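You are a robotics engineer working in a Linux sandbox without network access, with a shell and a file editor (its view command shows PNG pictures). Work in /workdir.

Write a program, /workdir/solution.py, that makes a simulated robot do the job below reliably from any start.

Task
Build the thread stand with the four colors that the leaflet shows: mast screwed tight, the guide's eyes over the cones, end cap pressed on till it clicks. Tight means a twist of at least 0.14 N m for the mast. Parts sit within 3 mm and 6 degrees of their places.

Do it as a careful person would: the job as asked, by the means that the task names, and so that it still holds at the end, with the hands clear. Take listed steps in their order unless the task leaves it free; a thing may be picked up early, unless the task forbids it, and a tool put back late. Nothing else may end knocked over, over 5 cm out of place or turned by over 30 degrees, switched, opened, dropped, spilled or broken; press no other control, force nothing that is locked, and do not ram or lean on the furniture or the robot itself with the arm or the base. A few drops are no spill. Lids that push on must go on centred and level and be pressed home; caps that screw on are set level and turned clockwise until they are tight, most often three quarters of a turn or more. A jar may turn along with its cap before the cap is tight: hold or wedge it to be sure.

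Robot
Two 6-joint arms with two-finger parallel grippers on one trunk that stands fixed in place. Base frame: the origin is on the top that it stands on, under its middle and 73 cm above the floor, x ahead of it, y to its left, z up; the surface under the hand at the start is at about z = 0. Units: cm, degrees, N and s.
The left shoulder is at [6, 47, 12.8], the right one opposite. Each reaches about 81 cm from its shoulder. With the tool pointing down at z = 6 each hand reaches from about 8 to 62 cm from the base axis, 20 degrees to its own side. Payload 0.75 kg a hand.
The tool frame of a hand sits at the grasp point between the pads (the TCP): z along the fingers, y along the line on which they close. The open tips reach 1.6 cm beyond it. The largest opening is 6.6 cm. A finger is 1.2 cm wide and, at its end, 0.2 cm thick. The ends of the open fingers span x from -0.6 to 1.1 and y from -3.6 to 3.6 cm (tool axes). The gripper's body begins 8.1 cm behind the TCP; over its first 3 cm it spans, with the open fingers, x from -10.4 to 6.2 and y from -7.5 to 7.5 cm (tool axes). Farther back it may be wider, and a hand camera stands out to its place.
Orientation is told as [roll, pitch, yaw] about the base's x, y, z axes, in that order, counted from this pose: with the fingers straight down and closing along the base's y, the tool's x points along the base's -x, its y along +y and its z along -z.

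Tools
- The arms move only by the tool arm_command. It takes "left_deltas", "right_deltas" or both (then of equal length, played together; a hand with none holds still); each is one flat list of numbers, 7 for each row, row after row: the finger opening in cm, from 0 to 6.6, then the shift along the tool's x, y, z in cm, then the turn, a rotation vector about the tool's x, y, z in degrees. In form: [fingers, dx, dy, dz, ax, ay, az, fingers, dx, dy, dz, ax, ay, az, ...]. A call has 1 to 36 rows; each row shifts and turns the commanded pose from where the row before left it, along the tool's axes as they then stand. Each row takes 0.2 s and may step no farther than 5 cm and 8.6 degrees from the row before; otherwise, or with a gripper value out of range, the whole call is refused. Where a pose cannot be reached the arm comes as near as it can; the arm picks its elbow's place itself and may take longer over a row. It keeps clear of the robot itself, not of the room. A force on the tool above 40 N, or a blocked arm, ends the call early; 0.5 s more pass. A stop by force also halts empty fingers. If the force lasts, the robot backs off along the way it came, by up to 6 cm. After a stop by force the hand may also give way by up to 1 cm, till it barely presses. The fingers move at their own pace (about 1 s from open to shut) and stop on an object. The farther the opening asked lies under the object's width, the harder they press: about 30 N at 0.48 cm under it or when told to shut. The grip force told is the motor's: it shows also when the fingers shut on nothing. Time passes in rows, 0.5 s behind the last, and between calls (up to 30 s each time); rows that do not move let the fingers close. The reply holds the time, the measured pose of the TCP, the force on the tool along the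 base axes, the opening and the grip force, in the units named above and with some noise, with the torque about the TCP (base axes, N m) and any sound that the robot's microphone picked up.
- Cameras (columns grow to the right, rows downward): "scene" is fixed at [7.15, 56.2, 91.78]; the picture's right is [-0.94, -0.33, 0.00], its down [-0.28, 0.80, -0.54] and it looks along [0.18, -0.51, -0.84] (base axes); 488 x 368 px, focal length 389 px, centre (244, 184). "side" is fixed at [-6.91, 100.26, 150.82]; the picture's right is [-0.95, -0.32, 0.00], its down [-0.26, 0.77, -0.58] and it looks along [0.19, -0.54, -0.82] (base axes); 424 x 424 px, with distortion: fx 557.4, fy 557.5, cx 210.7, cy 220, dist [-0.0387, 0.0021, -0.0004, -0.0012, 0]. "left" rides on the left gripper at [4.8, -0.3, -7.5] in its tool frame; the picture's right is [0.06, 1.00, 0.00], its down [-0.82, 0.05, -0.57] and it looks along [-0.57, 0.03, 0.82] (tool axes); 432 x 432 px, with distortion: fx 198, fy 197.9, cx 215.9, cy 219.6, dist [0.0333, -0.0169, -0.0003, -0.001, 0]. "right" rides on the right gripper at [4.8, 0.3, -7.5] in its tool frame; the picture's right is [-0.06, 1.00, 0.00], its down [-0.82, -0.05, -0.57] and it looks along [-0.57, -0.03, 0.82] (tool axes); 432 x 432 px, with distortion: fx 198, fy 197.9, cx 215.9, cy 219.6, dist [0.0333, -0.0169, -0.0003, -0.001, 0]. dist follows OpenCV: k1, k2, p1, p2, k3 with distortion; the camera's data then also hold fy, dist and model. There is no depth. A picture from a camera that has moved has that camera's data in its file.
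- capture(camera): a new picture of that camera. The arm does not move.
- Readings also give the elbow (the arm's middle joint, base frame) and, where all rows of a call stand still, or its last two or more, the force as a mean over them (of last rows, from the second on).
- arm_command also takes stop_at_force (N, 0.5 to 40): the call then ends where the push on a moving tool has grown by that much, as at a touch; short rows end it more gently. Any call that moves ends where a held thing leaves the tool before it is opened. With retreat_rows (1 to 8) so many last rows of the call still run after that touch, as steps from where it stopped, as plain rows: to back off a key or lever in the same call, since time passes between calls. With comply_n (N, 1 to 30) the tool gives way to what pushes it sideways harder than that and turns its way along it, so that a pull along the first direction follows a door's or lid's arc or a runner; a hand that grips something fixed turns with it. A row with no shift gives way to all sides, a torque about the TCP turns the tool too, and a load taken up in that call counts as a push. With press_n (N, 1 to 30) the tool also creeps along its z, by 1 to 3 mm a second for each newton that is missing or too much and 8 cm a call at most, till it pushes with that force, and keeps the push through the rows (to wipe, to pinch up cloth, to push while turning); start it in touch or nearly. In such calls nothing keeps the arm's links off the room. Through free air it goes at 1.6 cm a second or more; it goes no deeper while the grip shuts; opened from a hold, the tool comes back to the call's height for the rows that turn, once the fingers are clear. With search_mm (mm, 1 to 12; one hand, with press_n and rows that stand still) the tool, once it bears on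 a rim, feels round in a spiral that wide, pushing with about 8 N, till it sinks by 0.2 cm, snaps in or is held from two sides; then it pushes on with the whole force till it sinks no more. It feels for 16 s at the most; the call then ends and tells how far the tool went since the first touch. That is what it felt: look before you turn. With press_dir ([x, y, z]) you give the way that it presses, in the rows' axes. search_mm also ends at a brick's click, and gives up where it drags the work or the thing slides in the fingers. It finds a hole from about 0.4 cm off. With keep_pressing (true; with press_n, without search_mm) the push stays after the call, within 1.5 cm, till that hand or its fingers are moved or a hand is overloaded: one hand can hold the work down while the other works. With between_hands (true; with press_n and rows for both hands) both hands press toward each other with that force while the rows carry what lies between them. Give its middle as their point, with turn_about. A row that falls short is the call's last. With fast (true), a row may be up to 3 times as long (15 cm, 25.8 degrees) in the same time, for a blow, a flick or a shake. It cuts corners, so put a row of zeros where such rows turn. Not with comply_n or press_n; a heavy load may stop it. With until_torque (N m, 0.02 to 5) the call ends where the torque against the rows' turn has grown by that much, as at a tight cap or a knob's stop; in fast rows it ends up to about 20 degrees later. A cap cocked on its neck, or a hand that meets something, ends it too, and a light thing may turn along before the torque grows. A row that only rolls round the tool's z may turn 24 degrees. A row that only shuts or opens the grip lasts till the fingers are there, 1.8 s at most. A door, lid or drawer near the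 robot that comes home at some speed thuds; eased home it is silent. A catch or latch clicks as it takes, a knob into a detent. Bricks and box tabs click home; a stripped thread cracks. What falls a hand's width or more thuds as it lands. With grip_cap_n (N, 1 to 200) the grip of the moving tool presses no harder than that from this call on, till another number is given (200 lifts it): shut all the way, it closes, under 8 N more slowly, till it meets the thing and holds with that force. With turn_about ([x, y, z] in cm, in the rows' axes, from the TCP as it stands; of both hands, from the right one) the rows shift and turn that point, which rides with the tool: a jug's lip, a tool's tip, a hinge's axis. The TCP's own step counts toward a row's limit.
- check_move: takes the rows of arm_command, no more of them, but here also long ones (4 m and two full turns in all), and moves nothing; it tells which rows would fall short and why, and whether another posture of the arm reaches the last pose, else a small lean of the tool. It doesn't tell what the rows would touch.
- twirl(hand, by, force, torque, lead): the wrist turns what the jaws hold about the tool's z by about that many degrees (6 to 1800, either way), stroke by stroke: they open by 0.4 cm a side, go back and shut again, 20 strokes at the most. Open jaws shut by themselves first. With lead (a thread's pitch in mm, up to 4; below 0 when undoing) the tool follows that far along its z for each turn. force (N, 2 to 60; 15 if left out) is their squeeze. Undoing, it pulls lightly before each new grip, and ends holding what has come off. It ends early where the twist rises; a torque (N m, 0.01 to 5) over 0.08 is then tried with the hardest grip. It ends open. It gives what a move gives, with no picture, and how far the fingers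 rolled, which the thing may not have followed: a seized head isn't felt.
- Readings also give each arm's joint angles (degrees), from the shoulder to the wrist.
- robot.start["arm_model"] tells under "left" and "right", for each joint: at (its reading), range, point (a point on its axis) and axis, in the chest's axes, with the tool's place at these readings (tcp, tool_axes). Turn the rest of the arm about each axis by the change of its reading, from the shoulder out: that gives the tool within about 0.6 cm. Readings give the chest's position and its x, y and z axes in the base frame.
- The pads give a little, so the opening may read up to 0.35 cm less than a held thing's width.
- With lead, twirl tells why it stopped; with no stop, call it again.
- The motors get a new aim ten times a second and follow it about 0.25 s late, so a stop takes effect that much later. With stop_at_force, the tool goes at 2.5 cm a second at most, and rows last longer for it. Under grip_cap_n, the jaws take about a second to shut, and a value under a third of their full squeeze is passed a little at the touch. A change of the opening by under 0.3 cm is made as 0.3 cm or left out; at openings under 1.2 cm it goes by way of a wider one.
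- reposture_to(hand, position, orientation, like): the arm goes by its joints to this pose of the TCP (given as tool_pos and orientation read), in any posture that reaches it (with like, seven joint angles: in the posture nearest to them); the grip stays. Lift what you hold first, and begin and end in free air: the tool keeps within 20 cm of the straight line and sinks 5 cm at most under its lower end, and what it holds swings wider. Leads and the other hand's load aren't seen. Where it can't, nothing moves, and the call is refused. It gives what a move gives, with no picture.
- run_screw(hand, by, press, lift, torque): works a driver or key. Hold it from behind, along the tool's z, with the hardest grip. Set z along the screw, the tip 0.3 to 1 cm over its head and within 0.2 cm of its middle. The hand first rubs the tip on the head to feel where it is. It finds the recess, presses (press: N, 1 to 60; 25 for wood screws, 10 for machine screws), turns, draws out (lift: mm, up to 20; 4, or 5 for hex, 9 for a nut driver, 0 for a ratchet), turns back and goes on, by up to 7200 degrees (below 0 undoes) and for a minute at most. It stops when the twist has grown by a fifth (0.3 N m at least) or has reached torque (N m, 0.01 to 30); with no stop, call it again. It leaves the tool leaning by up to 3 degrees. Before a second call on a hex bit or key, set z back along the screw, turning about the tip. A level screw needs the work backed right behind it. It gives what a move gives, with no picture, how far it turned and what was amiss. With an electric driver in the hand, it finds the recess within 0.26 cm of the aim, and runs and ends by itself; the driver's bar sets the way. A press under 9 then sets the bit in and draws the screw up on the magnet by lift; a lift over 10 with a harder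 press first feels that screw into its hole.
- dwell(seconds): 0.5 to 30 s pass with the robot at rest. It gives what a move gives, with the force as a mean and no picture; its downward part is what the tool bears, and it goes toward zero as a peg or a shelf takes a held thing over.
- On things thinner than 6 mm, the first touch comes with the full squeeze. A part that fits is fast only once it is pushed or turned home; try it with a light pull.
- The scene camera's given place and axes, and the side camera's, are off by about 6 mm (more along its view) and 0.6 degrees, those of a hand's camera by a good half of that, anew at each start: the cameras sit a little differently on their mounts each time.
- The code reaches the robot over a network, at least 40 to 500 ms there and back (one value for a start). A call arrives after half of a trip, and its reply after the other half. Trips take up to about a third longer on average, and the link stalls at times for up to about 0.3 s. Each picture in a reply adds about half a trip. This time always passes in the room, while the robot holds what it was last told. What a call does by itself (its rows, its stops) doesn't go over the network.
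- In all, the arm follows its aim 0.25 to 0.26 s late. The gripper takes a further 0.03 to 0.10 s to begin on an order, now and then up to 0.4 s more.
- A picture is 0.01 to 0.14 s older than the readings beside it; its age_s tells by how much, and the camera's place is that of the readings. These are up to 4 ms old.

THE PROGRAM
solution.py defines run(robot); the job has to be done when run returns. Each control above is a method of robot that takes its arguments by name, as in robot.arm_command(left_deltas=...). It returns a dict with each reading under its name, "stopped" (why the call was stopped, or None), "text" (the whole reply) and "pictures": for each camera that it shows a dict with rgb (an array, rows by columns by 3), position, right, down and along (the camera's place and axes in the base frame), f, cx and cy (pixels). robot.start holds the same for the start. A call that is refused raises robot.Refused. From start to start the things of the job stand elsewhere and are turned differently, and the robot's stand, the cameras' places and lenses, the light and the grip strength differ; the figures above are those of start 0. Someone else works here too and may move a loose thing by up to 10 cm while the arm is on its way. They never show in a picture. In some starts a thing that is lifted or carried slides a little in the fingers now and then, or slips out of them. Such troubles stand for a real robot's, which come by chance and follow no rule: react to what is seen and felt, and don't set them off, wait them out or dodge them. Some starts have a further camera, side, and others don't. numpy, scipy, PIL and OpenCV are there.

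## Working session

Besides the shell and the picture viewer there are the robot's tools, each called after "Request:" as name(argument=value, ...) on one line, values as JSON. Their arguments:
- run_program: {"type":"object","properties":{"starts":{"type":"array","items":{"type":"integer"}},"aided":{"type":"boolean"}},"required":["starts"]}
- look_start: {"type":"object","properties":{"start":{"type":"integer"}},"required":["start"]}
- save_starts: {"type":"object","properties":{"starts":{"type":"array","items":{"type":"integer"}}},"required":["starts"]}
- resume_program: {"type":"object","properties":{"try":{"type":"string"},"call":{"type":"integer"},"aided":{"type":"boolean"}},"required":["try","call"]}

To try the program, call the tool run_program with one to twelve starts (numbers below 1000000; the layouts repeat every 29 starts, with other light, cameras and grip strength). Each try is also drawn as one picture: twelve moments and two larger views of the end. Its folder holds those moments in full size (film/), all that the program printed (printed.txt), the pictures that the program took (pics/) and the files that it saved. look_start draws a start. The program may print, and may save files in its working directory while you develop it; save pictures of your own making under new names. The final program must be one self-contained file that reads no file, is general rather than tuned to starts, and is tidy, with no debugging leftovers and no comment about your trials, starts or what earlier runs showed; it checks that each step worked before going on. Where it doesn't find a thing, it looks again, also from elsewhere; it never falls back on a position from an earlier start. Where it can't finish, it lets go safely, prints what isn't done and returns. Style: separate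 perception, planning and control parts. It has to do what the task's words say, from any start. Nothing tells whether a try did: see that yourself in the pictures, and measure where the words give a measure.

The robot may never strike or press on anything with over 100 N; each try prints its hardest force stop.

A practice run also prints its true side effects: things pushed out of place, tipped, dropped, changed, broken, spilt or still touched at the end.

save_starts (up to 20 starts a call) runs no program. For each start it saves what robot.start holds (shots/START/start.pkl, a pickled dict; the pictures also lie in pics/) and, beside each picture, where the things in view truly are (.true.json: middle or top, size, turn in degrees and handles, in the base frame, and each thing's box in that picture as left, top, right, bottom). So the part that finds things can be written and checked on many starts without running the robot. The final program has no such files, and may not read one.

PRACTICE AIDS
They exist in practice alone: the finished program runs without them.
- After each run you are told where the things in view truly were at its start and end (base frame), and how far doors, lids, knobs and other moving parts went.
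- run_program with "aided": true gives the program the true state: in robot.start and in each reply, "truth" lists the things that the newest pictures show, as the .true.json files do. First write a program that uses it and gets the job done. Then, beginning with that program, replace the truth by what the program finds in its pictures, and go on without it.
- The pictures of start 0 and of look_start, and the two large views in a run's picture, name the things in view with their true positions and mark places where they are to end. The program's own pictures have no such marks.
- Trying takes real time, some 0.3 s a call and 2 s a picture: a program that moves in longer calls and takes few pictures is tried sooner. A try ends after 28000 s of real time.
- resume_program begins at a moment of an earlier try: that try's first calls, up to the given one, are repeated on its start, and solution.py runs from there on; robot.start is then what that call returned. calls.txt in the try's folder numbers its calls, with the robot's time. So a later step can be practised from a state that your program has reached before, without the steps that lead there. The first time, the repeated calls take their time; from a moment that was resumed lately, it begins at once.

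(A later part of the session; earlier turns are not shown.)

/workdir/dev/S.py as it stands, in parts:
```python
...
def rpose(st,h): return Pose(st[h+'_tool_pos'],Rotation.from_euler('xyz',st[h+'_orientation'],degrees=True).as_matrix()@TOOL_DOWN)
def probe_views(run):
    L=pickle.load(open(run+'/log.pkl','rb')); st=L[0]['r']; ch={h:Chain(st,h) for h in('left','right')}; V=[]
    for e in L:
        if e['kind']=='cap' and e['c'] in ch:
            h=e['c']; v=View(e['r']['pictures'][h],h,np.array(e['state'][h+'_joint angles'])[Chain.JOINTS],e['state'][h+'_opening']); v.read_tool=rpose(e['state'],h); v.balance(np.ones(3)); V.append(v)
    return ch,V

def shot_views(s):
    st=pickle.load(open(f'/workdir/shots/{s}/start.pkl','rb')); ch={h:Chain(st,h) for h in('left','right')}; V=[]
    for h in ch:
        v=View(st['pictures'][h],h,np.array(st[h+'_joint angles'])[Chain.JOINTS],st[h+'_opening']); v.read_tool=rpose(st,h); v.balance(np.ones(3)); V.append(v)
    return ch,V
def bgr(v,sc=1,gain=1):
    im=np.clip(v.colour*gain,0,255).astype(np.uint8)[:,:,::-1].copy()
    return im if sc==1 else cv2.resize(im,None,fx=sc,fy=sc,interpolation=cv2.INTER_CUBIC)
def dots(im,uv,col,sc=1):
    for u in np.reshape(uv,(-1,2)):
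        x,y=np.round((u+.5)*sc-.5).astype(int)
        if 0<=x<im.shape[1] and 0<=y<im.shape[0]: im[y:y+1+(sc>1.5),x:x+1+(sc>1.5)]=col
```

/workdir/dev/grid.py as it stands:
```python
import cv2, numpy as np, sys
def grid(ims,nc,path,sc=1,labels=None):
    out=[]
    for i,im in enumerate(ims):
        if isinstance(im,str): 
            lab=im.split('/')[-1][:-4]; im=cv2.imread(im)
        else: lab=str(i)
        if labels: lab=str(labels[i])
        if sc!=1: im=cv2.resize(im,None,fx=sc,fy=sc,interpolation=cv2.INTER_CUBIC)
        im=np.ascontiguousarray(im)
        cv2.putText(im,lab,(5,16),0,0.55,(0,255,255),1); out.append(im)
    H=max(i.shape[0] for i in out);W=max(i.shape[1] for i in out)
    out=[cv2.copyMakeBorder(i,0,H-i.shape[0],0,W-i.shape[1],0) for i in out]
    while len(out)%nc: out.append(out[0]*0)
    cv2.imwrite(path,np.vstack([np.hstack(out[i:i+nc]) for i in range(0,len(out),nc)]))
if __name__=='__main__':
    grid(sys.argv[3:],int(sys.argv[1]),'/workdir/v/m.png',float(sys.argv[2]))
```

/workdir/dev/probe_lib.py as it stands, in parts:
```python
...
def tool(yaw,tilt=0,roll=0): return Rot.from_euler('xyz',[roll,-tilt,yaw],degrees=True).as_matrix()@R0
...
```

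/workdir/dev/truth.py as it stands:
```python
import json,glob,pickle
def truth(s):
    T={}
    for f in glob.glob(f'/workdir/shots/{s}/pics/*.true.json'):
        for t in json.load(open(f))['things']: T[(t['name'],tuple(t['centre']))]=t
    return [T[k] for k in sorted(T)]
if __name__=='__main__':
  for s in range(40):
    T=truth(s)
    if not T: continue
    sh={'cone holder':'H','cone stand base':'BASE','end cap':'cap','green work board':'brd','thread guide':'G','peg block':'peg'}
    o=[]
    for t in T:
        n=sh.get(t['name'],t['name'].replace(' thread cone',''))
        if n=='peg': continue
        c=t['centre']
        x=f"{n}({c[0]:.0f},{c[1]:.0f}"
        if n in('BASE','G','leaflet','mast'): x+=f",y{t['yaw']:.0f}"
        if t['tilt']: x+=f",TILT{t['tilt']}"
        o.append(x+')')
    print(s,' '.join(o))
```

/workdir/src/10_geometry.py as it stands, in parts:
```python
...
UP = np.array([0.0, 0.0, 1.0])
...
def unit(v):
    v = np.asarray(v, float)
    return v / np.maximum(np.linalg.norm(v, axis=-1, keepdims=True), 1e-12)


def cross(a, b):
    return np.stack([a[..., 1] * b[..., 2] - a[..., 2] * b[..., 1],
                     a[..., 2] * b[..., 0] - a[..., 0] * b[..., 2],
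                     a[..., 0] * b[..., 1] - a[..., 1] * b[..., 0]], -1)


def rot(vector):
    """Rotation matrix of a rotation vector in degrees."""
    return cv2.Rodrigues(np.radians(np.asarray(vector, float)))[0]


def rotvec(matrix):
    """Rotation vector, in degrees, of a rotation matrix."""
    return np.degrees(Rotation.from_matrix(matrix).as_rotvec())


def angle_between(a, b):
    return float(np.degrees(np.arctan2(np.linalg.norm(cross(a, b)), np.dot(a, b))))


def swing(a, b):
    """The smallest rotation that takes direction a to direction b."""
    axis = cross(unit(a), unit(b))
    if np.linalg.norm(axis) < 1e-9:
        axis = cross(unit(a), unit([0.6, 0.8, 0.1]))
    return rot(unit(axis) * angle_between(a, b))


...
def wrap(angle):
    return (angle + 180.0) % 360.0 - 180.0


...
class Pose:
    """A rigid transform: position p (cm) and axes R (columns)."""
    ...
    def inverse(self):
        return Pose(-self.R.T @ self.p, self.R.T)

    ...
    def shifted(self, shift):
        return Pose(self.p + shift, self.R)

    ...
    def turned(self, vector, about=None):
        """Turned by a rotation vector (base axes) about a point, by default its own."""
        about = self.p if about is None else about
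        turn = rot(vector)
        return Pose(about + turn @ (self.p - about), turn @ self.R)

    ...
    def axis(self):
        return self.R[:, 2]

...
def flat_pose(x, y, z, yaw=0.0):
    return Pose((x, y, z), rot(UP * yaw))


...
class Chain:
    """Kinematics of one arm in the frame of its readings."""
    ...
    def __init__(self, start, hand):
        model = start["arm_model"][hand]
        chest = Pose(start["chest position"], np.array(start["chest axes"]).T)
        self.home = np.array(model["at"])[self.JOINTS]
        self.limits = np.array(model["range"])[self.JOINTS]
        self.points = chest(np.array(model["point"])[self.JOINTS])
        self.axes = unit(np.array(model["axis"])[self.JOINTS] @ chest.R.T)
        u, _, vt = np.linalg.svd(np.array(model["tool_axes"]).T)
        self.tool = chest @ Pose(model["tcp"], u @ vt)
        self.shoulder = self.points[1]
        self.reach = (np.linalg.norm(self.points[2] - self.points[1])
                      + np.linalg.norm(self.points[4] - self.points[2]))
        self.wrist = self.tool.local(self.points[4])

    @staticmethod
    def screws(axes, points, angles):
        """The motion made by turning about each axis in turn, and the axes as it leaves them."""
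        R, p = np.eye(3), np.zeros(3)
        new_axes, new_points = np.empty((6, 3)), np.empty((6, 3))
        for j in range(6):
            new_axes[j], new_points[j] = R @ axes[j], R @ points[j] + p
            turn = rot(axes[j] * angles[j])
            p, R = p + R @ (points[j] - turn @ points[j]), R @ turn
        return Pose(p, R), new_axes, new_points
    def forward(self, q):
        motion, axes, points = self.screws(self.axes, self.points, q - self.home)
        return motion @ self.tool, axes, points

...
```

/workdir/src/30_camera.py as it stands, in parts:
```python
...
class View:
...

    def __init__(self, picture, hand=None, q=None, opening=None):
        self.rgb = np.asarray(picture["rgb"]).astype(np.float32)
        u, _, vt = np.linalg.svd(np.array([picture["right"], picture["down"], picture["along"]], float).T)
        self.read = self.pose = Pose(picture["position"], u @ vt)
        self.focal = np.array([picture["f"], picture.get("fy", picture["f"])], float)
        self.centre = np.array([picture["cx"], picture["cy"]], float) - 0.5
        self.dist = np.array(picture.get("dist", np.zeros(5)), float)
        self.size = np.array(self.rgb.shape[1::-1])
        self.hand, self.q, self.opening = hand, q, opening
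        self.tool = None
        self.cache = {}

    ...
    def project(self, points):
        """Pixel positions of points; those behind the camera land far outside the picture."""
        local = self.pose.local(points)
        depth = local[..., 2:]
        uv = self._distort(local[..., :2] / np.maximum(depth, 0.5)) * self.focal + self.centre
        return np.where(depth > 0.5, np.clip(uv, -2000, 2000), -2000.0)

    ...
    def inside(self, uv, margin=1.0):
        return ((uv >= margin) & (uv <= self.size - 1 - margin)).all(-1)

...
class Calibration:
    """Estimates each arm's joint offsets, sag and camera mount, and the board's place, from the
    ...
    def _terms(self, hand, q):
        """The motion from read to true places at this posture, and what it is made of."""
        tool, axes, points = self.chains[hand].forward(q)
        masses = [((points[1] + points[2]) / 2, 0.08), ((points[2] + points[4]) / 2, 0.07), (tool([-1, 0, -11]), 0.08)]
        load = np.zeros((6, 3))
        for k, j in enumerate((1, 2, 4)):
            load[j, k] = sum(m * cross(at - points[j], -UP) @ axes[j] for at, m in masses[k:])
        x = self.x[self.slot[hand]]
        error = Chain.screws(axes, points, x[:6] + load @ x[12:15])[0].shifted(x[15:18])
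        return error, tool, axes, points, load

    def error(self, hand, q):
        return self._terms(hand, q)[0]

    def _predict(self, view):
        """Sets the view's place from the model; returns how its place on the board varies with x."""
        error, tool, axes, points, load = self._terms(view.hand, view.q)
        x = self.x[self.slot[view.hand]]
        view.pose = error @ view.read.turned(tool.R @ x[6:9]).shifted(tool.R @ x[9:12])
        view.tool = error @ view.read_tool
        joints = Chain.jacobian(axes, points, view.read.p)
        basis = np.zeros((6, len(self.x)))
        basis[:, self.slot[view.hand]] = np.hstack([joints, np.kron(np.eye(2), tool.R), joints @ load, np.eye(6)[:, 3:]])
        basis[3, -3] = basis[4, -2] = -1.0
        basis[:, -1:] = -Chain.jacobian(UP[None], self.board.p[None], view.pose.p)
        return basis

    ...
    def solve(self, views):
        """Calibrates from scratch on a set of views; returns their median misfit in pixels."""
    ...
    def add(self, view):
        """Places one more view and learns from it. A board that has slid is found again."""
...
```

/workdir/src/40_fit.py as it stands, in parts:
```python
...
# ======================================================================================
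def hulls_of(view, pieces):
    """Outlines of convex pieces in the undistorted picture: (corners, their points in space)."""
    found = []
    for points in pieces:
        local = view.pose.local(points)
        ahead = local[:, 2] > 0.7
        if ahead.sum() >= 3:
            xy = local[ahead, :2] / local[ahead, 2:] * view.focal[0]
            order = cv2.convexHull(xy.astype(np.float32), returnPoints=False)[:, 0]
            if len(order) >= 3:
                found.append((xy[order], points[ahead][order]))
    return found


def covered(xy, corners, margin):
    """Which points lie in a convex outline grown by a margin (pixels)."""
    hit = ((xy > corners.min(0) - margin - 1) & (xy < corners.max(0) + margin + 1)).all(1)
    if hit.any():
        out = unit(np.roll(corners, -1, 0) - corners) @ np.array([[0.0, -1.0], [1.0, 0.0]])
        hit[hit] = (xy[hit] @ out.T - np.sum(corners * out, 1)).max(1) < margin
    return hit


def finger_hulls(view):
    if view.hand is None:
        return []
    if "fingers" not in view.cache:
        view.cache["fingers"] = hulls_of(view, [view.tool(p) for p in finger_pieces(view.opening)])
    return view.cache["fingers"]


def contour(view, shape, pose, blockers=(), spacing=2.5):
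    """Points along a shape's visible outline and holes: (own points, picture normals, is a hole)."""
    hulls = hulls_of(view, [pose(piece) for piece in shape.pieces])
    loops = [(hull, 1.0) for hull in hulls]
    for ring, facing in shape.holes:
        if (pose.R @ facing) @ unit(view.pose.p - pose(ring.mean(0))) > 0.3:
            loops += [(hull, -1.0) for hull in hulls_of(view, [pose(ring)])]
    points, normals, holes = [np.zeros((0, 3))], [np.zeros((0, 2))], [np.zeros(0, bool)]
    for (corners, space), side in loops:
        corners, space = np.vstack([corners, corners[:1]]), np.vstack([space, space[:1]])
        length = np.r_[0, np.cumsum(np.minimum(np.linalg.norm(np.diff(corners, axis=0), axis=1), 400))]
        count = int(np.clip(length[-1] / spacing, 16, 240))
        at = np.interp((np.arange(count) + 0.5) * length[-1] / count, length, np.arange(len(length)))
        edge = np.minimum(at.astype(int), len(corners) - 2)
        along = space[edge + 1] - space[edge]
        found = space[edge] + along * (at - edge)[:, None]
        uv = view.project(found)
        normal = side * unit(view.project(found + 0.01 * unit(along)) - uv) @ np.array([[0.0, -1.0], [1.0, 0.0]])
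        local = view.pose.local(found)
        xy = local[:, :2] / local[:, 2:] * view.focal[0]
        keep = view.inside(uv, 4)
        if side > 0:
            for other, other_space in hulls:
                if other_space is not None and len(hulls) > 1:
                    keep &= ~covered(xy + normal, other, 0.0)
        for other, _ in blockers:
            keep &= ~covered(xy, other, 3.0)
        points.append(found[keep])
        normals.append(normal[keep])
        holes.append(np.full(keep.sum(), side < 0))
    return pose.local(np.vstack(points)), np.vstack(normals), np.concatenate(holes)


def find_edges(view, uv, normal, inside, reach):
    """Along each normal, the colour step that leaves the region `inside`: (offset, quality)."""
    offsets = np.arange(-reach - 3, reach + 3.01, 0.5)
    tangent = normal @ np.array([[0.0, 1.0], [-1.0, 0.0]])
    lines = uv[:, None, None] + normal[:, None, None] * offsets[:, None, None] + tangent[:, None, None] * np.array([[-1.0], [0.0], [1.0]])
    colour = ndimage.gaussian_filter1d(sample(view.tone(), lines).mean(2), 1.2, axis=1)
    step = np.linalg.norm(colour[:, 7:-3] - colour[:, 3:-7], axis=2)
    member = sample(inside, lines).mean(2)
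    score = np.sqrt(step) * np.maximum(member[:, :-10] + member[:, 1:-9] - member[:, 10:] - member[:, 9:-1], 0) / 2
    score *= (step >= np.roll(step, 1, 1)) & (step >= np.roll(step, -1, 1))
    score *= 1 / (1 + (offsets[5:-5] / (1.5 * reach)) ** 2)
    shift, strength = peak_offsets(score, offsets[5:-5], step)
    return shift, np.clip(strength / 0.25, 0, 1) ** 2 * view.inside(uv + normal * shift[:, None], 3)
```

View /workdir/v/m.png

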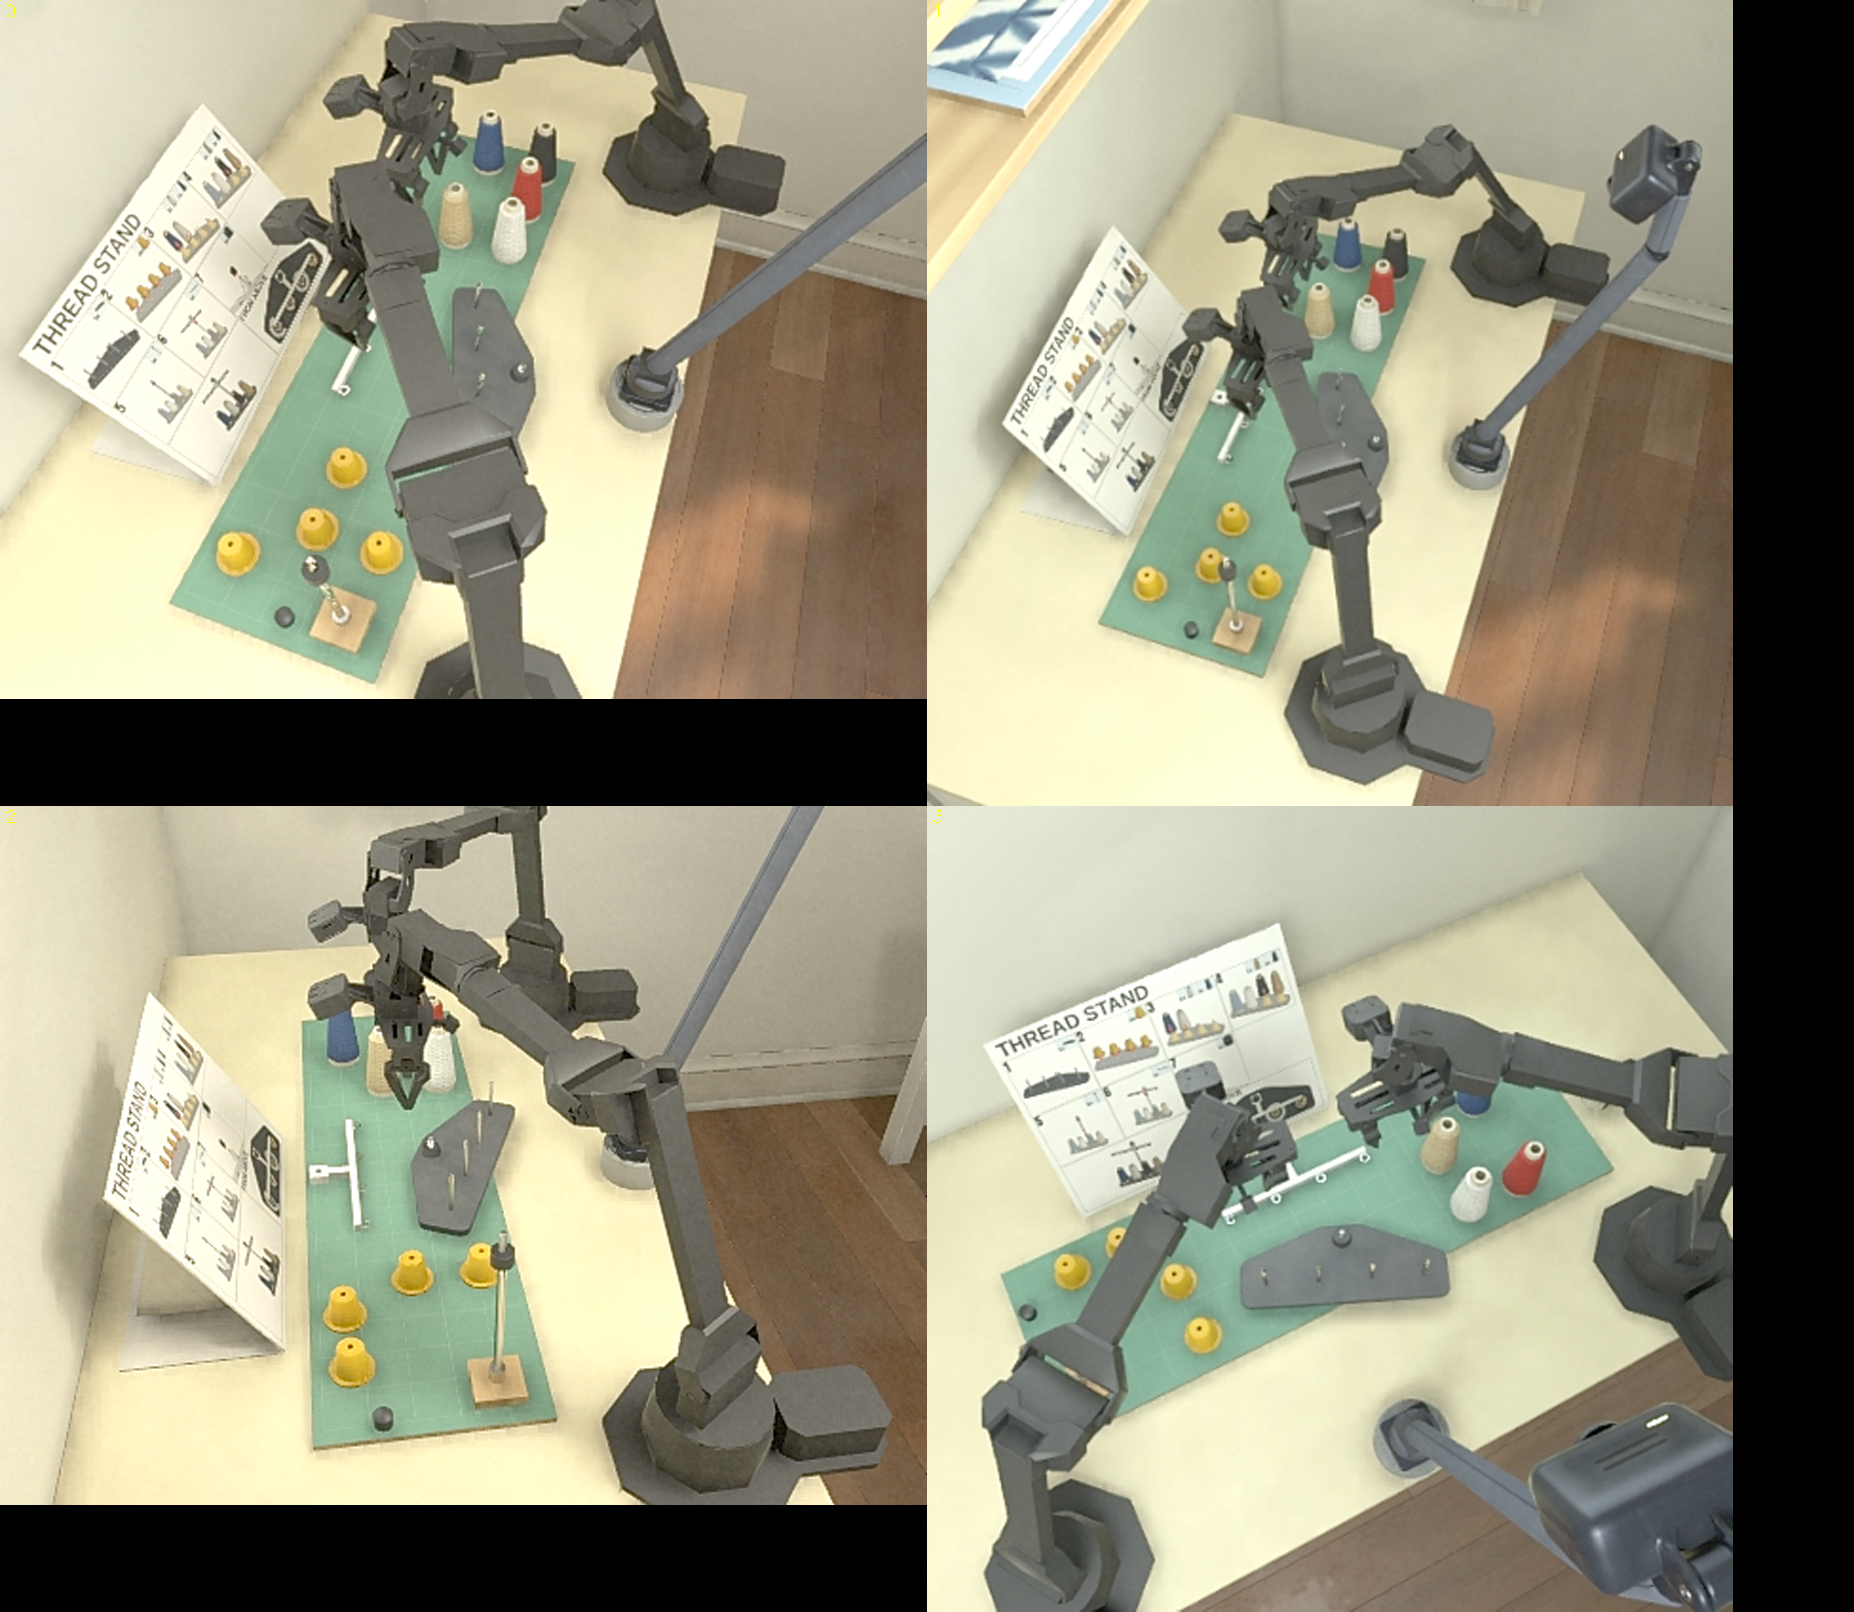

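```bash
cd /workdir && cat > src/00_head.py <<'E'
"""Builds the four-cone thread stand that the leaflet shows."""
import copy
import functools
import itertools

import cv2
import numpy as np
from scipy import ndimage
from scipy.spatial import ConvexHull
from scipy.spatial.transform import Rotation


class Trouble(Exception):
    """A step that did not work out."""
E
python3 - <<'E'
s=open('src/10_geometry.py').read()
s=s.replace('''def cross(a, b):
    return np.stack([a[..., 1] * b[..., 2] - a[..., 2] * b[..., 1],
                     a[..., 2] * b[..., 0] - a[..., 0] * b[..., 2],
                     a[..., 0] * b[..., 1] - a[..., 1] * b[..., 0]], -1)
''','''def cross(a, b):
    return a[..., [1, 2, 0]] * b[..., [2, 0, 1]] - a[..., [2, 0, 1]] * b[..., [1, 2, 0]]
''')
s=s.replace('''def swing(a, b):''','''def angle_about(axis, a, b):
    """The signed angle from a to b, seen along an axis."""
    return float(np.degrees(np.arctan2(axis @ cross(a, b), a @ b - (a @ axis) * (b @ axis))))


def swing(a, b):''')
s=s.replace('''        self.shoulder = self.points[1]
        self.reach = (np.linalg.norm(self.points[2] - self.points[1])
                      + np.linalg.norm(self.points[4] - self.points[2]))
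''','''        self.shoulder = self.points[1]
''')
s=s.replace('''    @staticmethod
    def jacobian''','''    def inverse(self, pose):
        """Joint angles for a tool pose (elbow up, wrist not flipped), or None if it is too far."""
        waist, lift, bend, twist, pitch, roll = self.axes
        upper, fore = self.points[2] - self.shoulder, self.points[4] - self.points[2]
        goal = pose(self.wrist) - self.shoulder
        cosine = (goal @ goal - upper @ upper - fore @ fore) / (2 * np.sqrt((upper @ upper) * (fore @ fore)))
        if abs(cosine) >= 1:
            return None
        turn = np.zeros(6)
        bent, pitched = angle_about(bend, upper, fore), angle_about(pitch, twist, roll)
        turn[0] = angle_about(waist, upper + fore, goal)
        turn[2] = np.sign(bent) * np.degrees(np.arccos(cosine)) - bent
        turn[1] = angle_about(lift, upper + rot(bend * turn[2]) @ fore, rot(-waist * turn[0]) @ goal)
        rest = (rot(waist * turn[0]) @ rot(lift * turn[1]) @ rot(bend * turn[2])).T @ pose.R @ self.tool.R.T
        turn[4] = np.sign(pitched) * angle_between(twist, rest @ roll) - pitched
        turn[3] = angle_about(twist, rot(pitch * turn[4]) @ roll, rest @ roll)
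        turn[5] = angle_about(roll, pitch, (rot(twist * turn[3]) @ rot(pitch * turn[4])).T @ rest @ pitch)
        return wrap(self.home + turn)

    @staticmethod
    def jacobian''')
open('src/10_geometry.py','w').write(s)
E
cat > src/20_models.py <<'E'
# ======================================================================================
# What the parts and the hands look like (cm, each in its own frame, z up from its foot)
# ======================================================================================
def ring(radius, z, x=0.0, y=0.0, count=40):
    angles = np.arange(count) * 2 * np.pi / count
    return np.stack([x + radius * np.cos(angles), y + radius * np.sin(angles), np.full(count, z)], 1)


def lathe(*profile, x=0.0, y=0.0):
    """Points of a convex body of revolution, from (radius, z) pairs."""
    return np.vstack([ring(radius, z, x, y) for radius, z in profile])


def block(xs, ys, zs):
    return np.array(list(itertools.product(xs, ys, zs)), float)


class Shape:
    """Convex pieces of some materials, and holes (rim, the way it faces) that show in pictures.
    Bright metal pieces have no colour of their own and are kept apart."""

    def __init__(self, pieces, materials=(), holes=(), metal=()):
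        self.pieces, self.materials, self.metal = list(pieces), tuple(materials), list(metal)
        self.holes = [(rim, np.array(facing, float)) for rim, facing in holes]
        self.corners = np.vstack(self.pieces + self.metal)

    @functools.cached_property
    def faces(self):
        return [np.unique(ConvexHull(piece).equations.round(3), axis=0) for piece in self.pieces + self.metal]

    @functools.cached_property
    def cloud(self):
        """Points spread over the surface, under a centimetre apart."""
        points = []
        for piece in self.pieces + self.metal:
            for triangle in piece[ConvexHull(piece).simplices]:
                n = int(np.ptp(triangle, axis=0).max() / 0.5) + 1
                a, b = np.triu_indices(n + 1)
                points.append(np.stack([a, b - a, n - b], 1) @ triangle / n)
        points = np.vstack(points)
        return points[np.unique(np.round(points / 0.8), axis=0, return_index=True)[1]]

    def distance(self, points):
        """A lower bound of the distance to the nearest of these points."""
        near = ((points > self.corners.min(0) - 6) & (points < self.corners.max(0) + 6)).all(1)
        if not near.any():
            return 6.0
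        return min(6.0, *((face[:, :3] @ points[near].T + face[:, 3:]).max(0).min() for face in self.faces))


FINGER_SECTIONS = [(1.6, -0.65, 0.65, 0.25), (-1.5, -0.95, 1.2, 1.3), (-4.5, -1.5, 1.9, 2.8), (-8.1, -2.0, 2.4, 4.2)]
FULL_OPENING = 6.6


@functools.lru_cache(maxsize=None)
def finger_shape(opening):
    """The two fingers in the tool's frame."""
    return Shape([np.vstack([block((x0, x1), side * (opening / 2 + np.array([0.0, thick])), (z,))
                             for z, x0, x1, thick in FINGER_SECTIONS]) for side in (-1, 1)])


HAND_BODY = Shape([block((-3.5, 3.5), (-7.5, 7.5), (-12.5, -8.1)), block((-10.5, 0.0), (-2.8, 2.8), (-14.0, -8.1)),
                   block((0.0, 6.3), (-2.5, 2.5), (-11.0, -7.0)), block((-3.8, 3.8), (-3.8, 3.8), (-23.0, -12.0))])

PLATE_TOP = 1.5
PINS = np.array([(u, -2.55, PLATE_TOP) for u in (-11.25, -3.75, 3.75, 11.25)])
PIN_LENGTH = 6.3
BOSS = np.array([0.0, 3.75, 2.5])
STUD_LENGTH = 1.4
PLATE_CORNERS = [(13.65, -4.55), (13.65, -0.05), (2.73, 4.52)]
BASE = Shape([np.vstack([lathe((1.35, 0.0), (1.35, PLATE_TOP), x=side * x, y=y)
                         for x, y in PLATE_CORNERS for side in (-1, 1)]),
              lathe((1.3, PLATE_TOP), (1.3, BOSS[2]), y=BOSS[1])], ("slate", "black"),
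             metal=[lathe((0.29, PLATE_TOP), (0.29, PLATE_TOP + PIN_LENGTH), x=x, y=y) for x, y, _ in PINS]
             + [lathe((0.4, BOSS[2]), (0.4, BOSS[2] + STUD_LENGTH), y=BOSS[1])])

HOLDER_FLANGE = 0.35
HOLDER = Shape([lathe((2.62, 0.0), (2.62, HOLDER_FLANGE)), lathe((2.0, HOLDER_FLANGE), (1.6, 4.1))], ("yellow",),
               [(ring(0.34, 4.1), UP)])

THREAD_COLOURS = ("blue", "white", "black", "beige", "red")
CONES = {colour: Shape([lathe((2.79, 1.0), (1.85, 9.75)), lathe((2.3, 0.0), (1.2, 11.0))], (colour, "table"),
                       [(ring(0.68, 11.0), UP)]) for colour in THREAD_COLOURS}

COLLAR = (18.25, 19.95)
MAST_LENGTH = 22.5
MAST = Shape([lathe((1.25, COLLAR[0]), (1.25, COLLAR[1]))], ("black", "slate"),
             metal=[lathe((0.9, 0.0), (0.9, 1.9)), lathe((0.45, 1.9), (0.45, COLLAR[0])),
                    lathe((0.4, COLLAR[1]), (0.4, MAST_LENGTH))])
PEG_BLOCK = Shape([block((-3.0, 3.0), (-3.0, 3.0), (0.0, 1.6))], ("beige",))

HUB_HEIGHT = 1.4
GUIDE = Shape([block((-1.3, 1.3), (-1.3, 1.3), (0.0, HUB_HEIGHT)), block((-0.6, 0.6), (-4.9, 0.0), (0.0, 1.36)),
               block((-11.95, 11.95), (-5.34, -4.46), (0.0, 1.36))], ("white",),
              [(ring(0.41, HUB_HEIGHT), UP), (ring(0.41, 0.0), -UP)],
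              metal=[lathe((0.7, 0.5), (0.7, 0.9), x=x, y=y - BOSS[1]) for x, y, _ in PINS])

CAP_HEIGHT = 2.0
CAP = Shape([lathe((1.1, 0.0), (1.1, 1.65), (0.75, 1.86), (0.2, CAP_HEIGHT))], ("black", "slate"))


class Part:
    """A thing in the room: its shape and where it is believed to be."""

    def __init__(self, name, shape, pose):
        self.name, self.shape, self.pose = name, shape, pose

    @property
    def middle(self):
        return self.pose((self.shape.corners.min(0) + self.shape.corners.max(0)) / 2)
E
python3 - <<'E'
s=open('src/30_camera.py').read()
s=s.replace('''    def __init__(self, picture, hand=None, q=None, opening=None):''','''    def __init__(self, picture, hand, q, tool, opening):''')
s=s.replace('''        self.tool = None
''','''        self.read_tool = self.tool = tool
''')
s=s.replace('''        """The motion from read to true places at this posture, and what it is made of."""''','''        """The joints' true angles less their readings at this posture, and what they depend on."""''')
s=s.replace('''        error = Chain.screws(axes, points, x[:6] + load @ x[12:15])[0].shifted(x[15:18])
        return error, tool, axes, points, load

    def error(self, hand, q):
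        return self._terms(hand, q)[0]
''','''        return x[:6] + load @ x[12:15], tool, axes, points, load

    def offsets(self, hand, q):
        return self._terms(hand, q)[0]

    def shift(self, hand):
        return self.x[self.slot[hand]][15:18]
''')
s=s.replace('''        error, tool, axes, points, load = self._terms(view.hand, view.q)
''','''        offsets, tool, axes, points, load = self._terms(view.hand, view.q)
        error = Chain.screws(axes, points, offsets)[0].shifted(self.shift(view.hand))
''')
open('src/30_camera.py','w').write(s)
s=open('dev/S.py').read()
s=s.replace("e['state'][h+'_opening']); v.read_tool=rpose(e['state'],h);","rpose(e['state'],h),e['state'][h+'_opening']);").replace("st[h+'_opening']); v.read_tool=rpose(st,h);","rpose(st,h),st[h+'_opening']);")
open('dev/S.py','w').write(s)
s=open('src/40_fit.py').read()
a=s.index('def finger_hulls'); b=s.index('def find_edges')
s=s[:a]+'''def finger_hulls(view):
    if "fingers" not in view.cache:
        view.cache["fingers"] = hulls_of(view, [view.tool(p) for p in finger_shape(round(view.opening, 1)).pieces])
    return view.cache["fingers"]


def blockers(view, others, target=None):
    """Outlines of the fingers and of those other parts that may stand in front of a point."""
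    limit = np.inf if target is None else np.linalg.norm(target - view.pose.p)
    pieces = [part.pose(piece) for part in others for piece in part.shape.pieces
              if part.shape not in (BASE, PEG_BLOCK)]
    return finger_hulls(view) + hulls_of(view, [p for p in pieces if np.linalg.norm(p.mean(0) - view.pose.p) < limit])


def hidden(view, points, hulls, margin=3.0):
    """Which points lie outside the picture or behind one of these outlines."""
    local = view.pose.local(points)
    xy = local[:, :2] / np.maximum(local[:, 2:], 0.5) * view.focal[0]
    out = ~view.inside(view.project(points), 4)
    for corners, _ in hulls:
        out |= covered(xy, corners, margin)
    return out


def contour(view, pieces, holes, pose, in_front=(), spacing=2.5):
    """Points along the visible outline of some pieces and holes, with their normals in the picture."""
    hulls = hulls_of(view, [pose(piece) for piece in pieces])
    loops = [(hull, 1.0) for hull in hulls]
    for rim, facing in holes:
        if (pose.R @ facing) @ unit(view.pose.p - pose(rim.mean(0))) > 0.3:
            loops += [(hull, -1.0) for hull in hulls_of(view, [pose(rim)])]
    points, normals = [np.zeros((0, 3))], [np.zeros((0, 2))]
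    for (corners, space), side in loops:
        corners, space = np.vstack([corners, corners[:1]]), np.vstack([space, space[:1]])
        length = np.r_[0, np.cumsum(np.minimum(np.linalg.norm(np.diff(corners, axis=0), axis=1), 400))]
        count = int(np.clip(length[-1] / spacing, 16, 240))
        at = np.interp((np.arange(count) + 0.5) * length[-1] / count, length, np.arange(len(length)))
        edge = np.minimum(at.astype(int), len(corners) - 2)
        along = space[edge + 1] - space[edge]
        found = space[edge] + along * (at - edge)[:, None]
        normal = side * unit(view.project(found + 0.01 * unit(along)) - view.project(found)) @ QUARTER_TURN
        keep = ~hidden(view, found, in_front)
        if side > 0 and len(hulls) > 1:
            local = view.pose.local(found)
            for other, _ in hulls:
                keep &= ~covered(local[:, :2] / local[:, 2:] * view.focal[0] + normal, other, 0.0)
        points.append(found[keep])
        normals.append(normal[keep])
    return np.vstack(points), np.vstack(normals)


'''+s[b:]+'''

class Fit:
    """A fitted pose, the share of the outline that bears it out, and how many points that is."""

    def __init__(self, pose, share, count):
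        self.pose, self.share, self.count = pose, share, count

    def holds(self, share=0.5, count=25):
        return self.share >= share and self.count >= count


def fit_pose(views, shape, prior, spread, others=(), reaches=(6, 3, 2), start=None):
    """Moves a shape until its outline lies on the edges in the pictures. `spread` is how far it
    may stray from the prior pose: turn (degrees) and shift (cm) along the base's axes."""
    pose, weights = start or prior, np.array(spread, float) ** -2.0
    target = None if shape is BASE else pose(shape.pieces[0].mean(0))
    in_front = [blockers(view, others, target) for view in views]
    share, count = 0.0, 0
    for reach in reaches:
        slopes, misfits, qualities = [], [], []
        for view, hulls in zip(views, in_front):
            points, normal = contour(view, shape.pieces, shape.holes, pose, hulls)
            if len(points) < 6:
                continue
            uv = view.project(points)
            offset, quality = find_edges(view, uv, normal, view.share(*shape.materials), reach)
            push = np.stack([np.sum((view.project(points + 0.01 * e) - uv) * normal, 1) for e in np.eye(3)], 1) / 0.01
            slopes.append(np.hstack([np.radians(cross(points - pose.p, push)), push]))
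            misfits.append(offset)
            qualities.append(quality)
        if not slopes:
            return Fit(pose, 0.0, 0)
        slope, misfit, quality = np.vstack(slopes), np.concatenate(misfits), np.concatenate(qualities)
        strayed, step = np.r_[rotvec(pose.R @ prior.R.T), pose.p - prior.p], np.zeros(6)
        for scale in reach * np.array([1.0, 0.6, 0.4, 0.3, 0.25]):
            weight = quality / (1 + ((misfit - slope @ step) / scale) ** 2) ** 2 / max(scale, 1.0) ** 2
            step = np.linalg.solve(slope.T @ (slope * weight[:, None]) + np.diag(weights),
                                   slope.T @ (misfit * weight) - weights * strayed)
        pose = pose.turned(step[:3]).shifted(step[3:])
        count = int(np.sum((np.abs(misfit - slope @ step) < 1.0) & (quality > 0.3)))
        share = count / len(misfit)
    return Fit(pose, share, count)
'''
s=s.replace("def hulls_of","QUARTER_TURN = np.array([[0.0, -1.0], [1.0, 0.0]])\n\n\ndef hulls_of",1).replace("@ np.array([[0.0, -1.0], [1.0, 0.0]])","@ QUARTER_TURN").replace("normal @ np.array([[0.0, 1.0], [-1.0, 0.0]])","normal @ QUARTER_TURN")
open('src/40_fit.py','w').write(s)
E
cat >> dev/S.py <<'E'
def overlay(v,parts,sc=2,gain=1.3,metal=True):
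    im=bgr(v,sc,gain)
    for p in parts:
        P,n=contour(v,p.shape.pieces,p.shape.holes,p.pose,finger_hulls(v),3 if sc<3 else 2); dots(im,v.project(P),(255,0,255),sc)
        if metal and p.shape.metal:
            P,n=contour(v,p.shape.metal,[],p.pose,finger_hulls(v),4 if sc<3 else 2); dots(im,v.project(P),(255,255,0),sc)
    return im
def zoom(v,parts,at,half=60,n=380,gain=1.3):
    c=v.project(np.array(at,float)); sc=n/2/half
    M=np.array([[sc,0,n/2-c[0]*sc],[0,sc,n/2-c[1]*sc]]); im=cv2.warpAffine(bgr(v,1,gain),M,(n,n),flags=cv2.INTER_CUBIC)
    for p in parts:
        for pcs,h,col in ((p.shape.pieces,p.shape.holes,(255,0,255)),(p.shape.metal,[],(255,255,0))):
            if pcs: P,_=contour(v,pcs,h,p.pose,finger_hulls(v),2.5); dots(im,(v.project(P)-c)*sc+n/2,col,1)
    return im
E
cat > dev/truthparts.py <<'E'
def truth_parts(things):
    out=[]; seen=set()
    for t in things:
        k=(t['name'],tuple(t['centre']))
        if k in seen: continue
        seen.add(k); n=t['name']; x,y,_=t['centre']; z=t['foot_top_z'][0]
        if n=='cone stand base': out.append(Part('base',BASE,flat_pose(x,y,.9,t['yaw'])))
        elif n=='cone holder': out.append(Part('holder',HOLDER,flat_pose(x,y,z)))
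        elif n.endswith('thread cone'): out.append(Part(n.split()[0],CONES[n.split()[0]],flat_pose(x,y,z)))
        elif n=='mast': out.append(Part('mast',MAST,flat_pose(x,y,z)))
        elif n=='peg block': out.append(Part('block',PEG_BLOCK,flat_pose(x,y,z,t['yaw'])))
        elif n=='end cap': out.append(Part('cap',CAP,flat_pose(x,y,z)))
        elif n=='thread guide': out.append(Part('guide',GUIDE,flat_pose(x,y,z,t['yaw'])@Pose((0,2.85,0))))
    return out
E
cat > dev/t12.py <<'E'
from S import *
exec(open('dev/truthparts.py').read())
from truth import truth
ch,V=probe_views('runs/004_start12'); C=Calibration(ch); C.solve(V[:16]); 
t=time.time()
for v in V[16:40]: C.add(v)
print('add',(time.time()-t)/24)
c=ch['left']; rng=np.random.default_rng(0); E=[]; t=time.time()
for i in range(200):
    q=rng.uniform([-60,-30,30,-90,20,-150],[90,60,130,90,120,150]); T=c.forward(q)[0]; E.append(np.abs(c.inverse(T)-q))
print(np.max(E,0),(time.time()-t)/200)
parts=truth_parts(truth(12))
for p in parts:
    t=time.time(); W=[v for v in V[:40] if not hidden(v,p.middle[None],finger_hulls(v))[0]][:8]
    f=fit_pose(W,p.shape,p.pose,[5,5,5,1,1,1],[o for o in parts if o is not p]); print(p.name,len(W),f.pose.p-p.pose.p,round(f.pose.tilt,1),round(f.share,2),f.count,round(time.time()-t,2),len(p.shape.cloud)); p.pose=f.pose
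grid([overlay(v,parts) for v in V[2:6]],2,'v/m.png')
E
python3 dev/t12.py
```

```text
add 0.0152852733929952
[180.05   6.94   0.04 181.02   2.51  25.52] 0.0002461886405944824
beige 8 [-0.42  0.    0.03] 2.5 0.74 440 0.18 452
black 8 [-0.44 -0.08  0.08] 0.9 0.26 67 0.09 452
blue 8 [-0.46 -0.21  0.11] 1.4 0.48 170 0.08 452
holder 8 [-0.2  -0.12  0.11] 4.7 0.74 427 0.15 130
holder 8 [-0.23 -0.17  0.19] 5.9 0.77 524 0.14 130
holder 2 [ 0.12  0.18 -0.35] 0.9 0.6 49 0.04 130
holder 8 [-0.03 -0.22 -0.07] 7.1 0.66 390 0.05 130
base 8 [-0.28 -0.2   0.12] 0.9 0.96 1049 0.08 1190
cap 8 [-0.13 -0.2  -0.05] 1.6 1.0 175 0.05 26
mast 1 [0. 0. 0.] 0.0 0.0 0 0.0 179
block 6 [-0.09 -0.1  -0.04] 3.2 0.93 243 0.05 194
red 7 [-0.36  0.16  0.15] 0.4 0.68 156 0.15 452
guide 8 [-0.36 -0.2   0.01] 0.6 0.72 866 0.08 303
white 8 [-0.39  0.18 -0.03] 1.8 0.82 432 0.08 452
```

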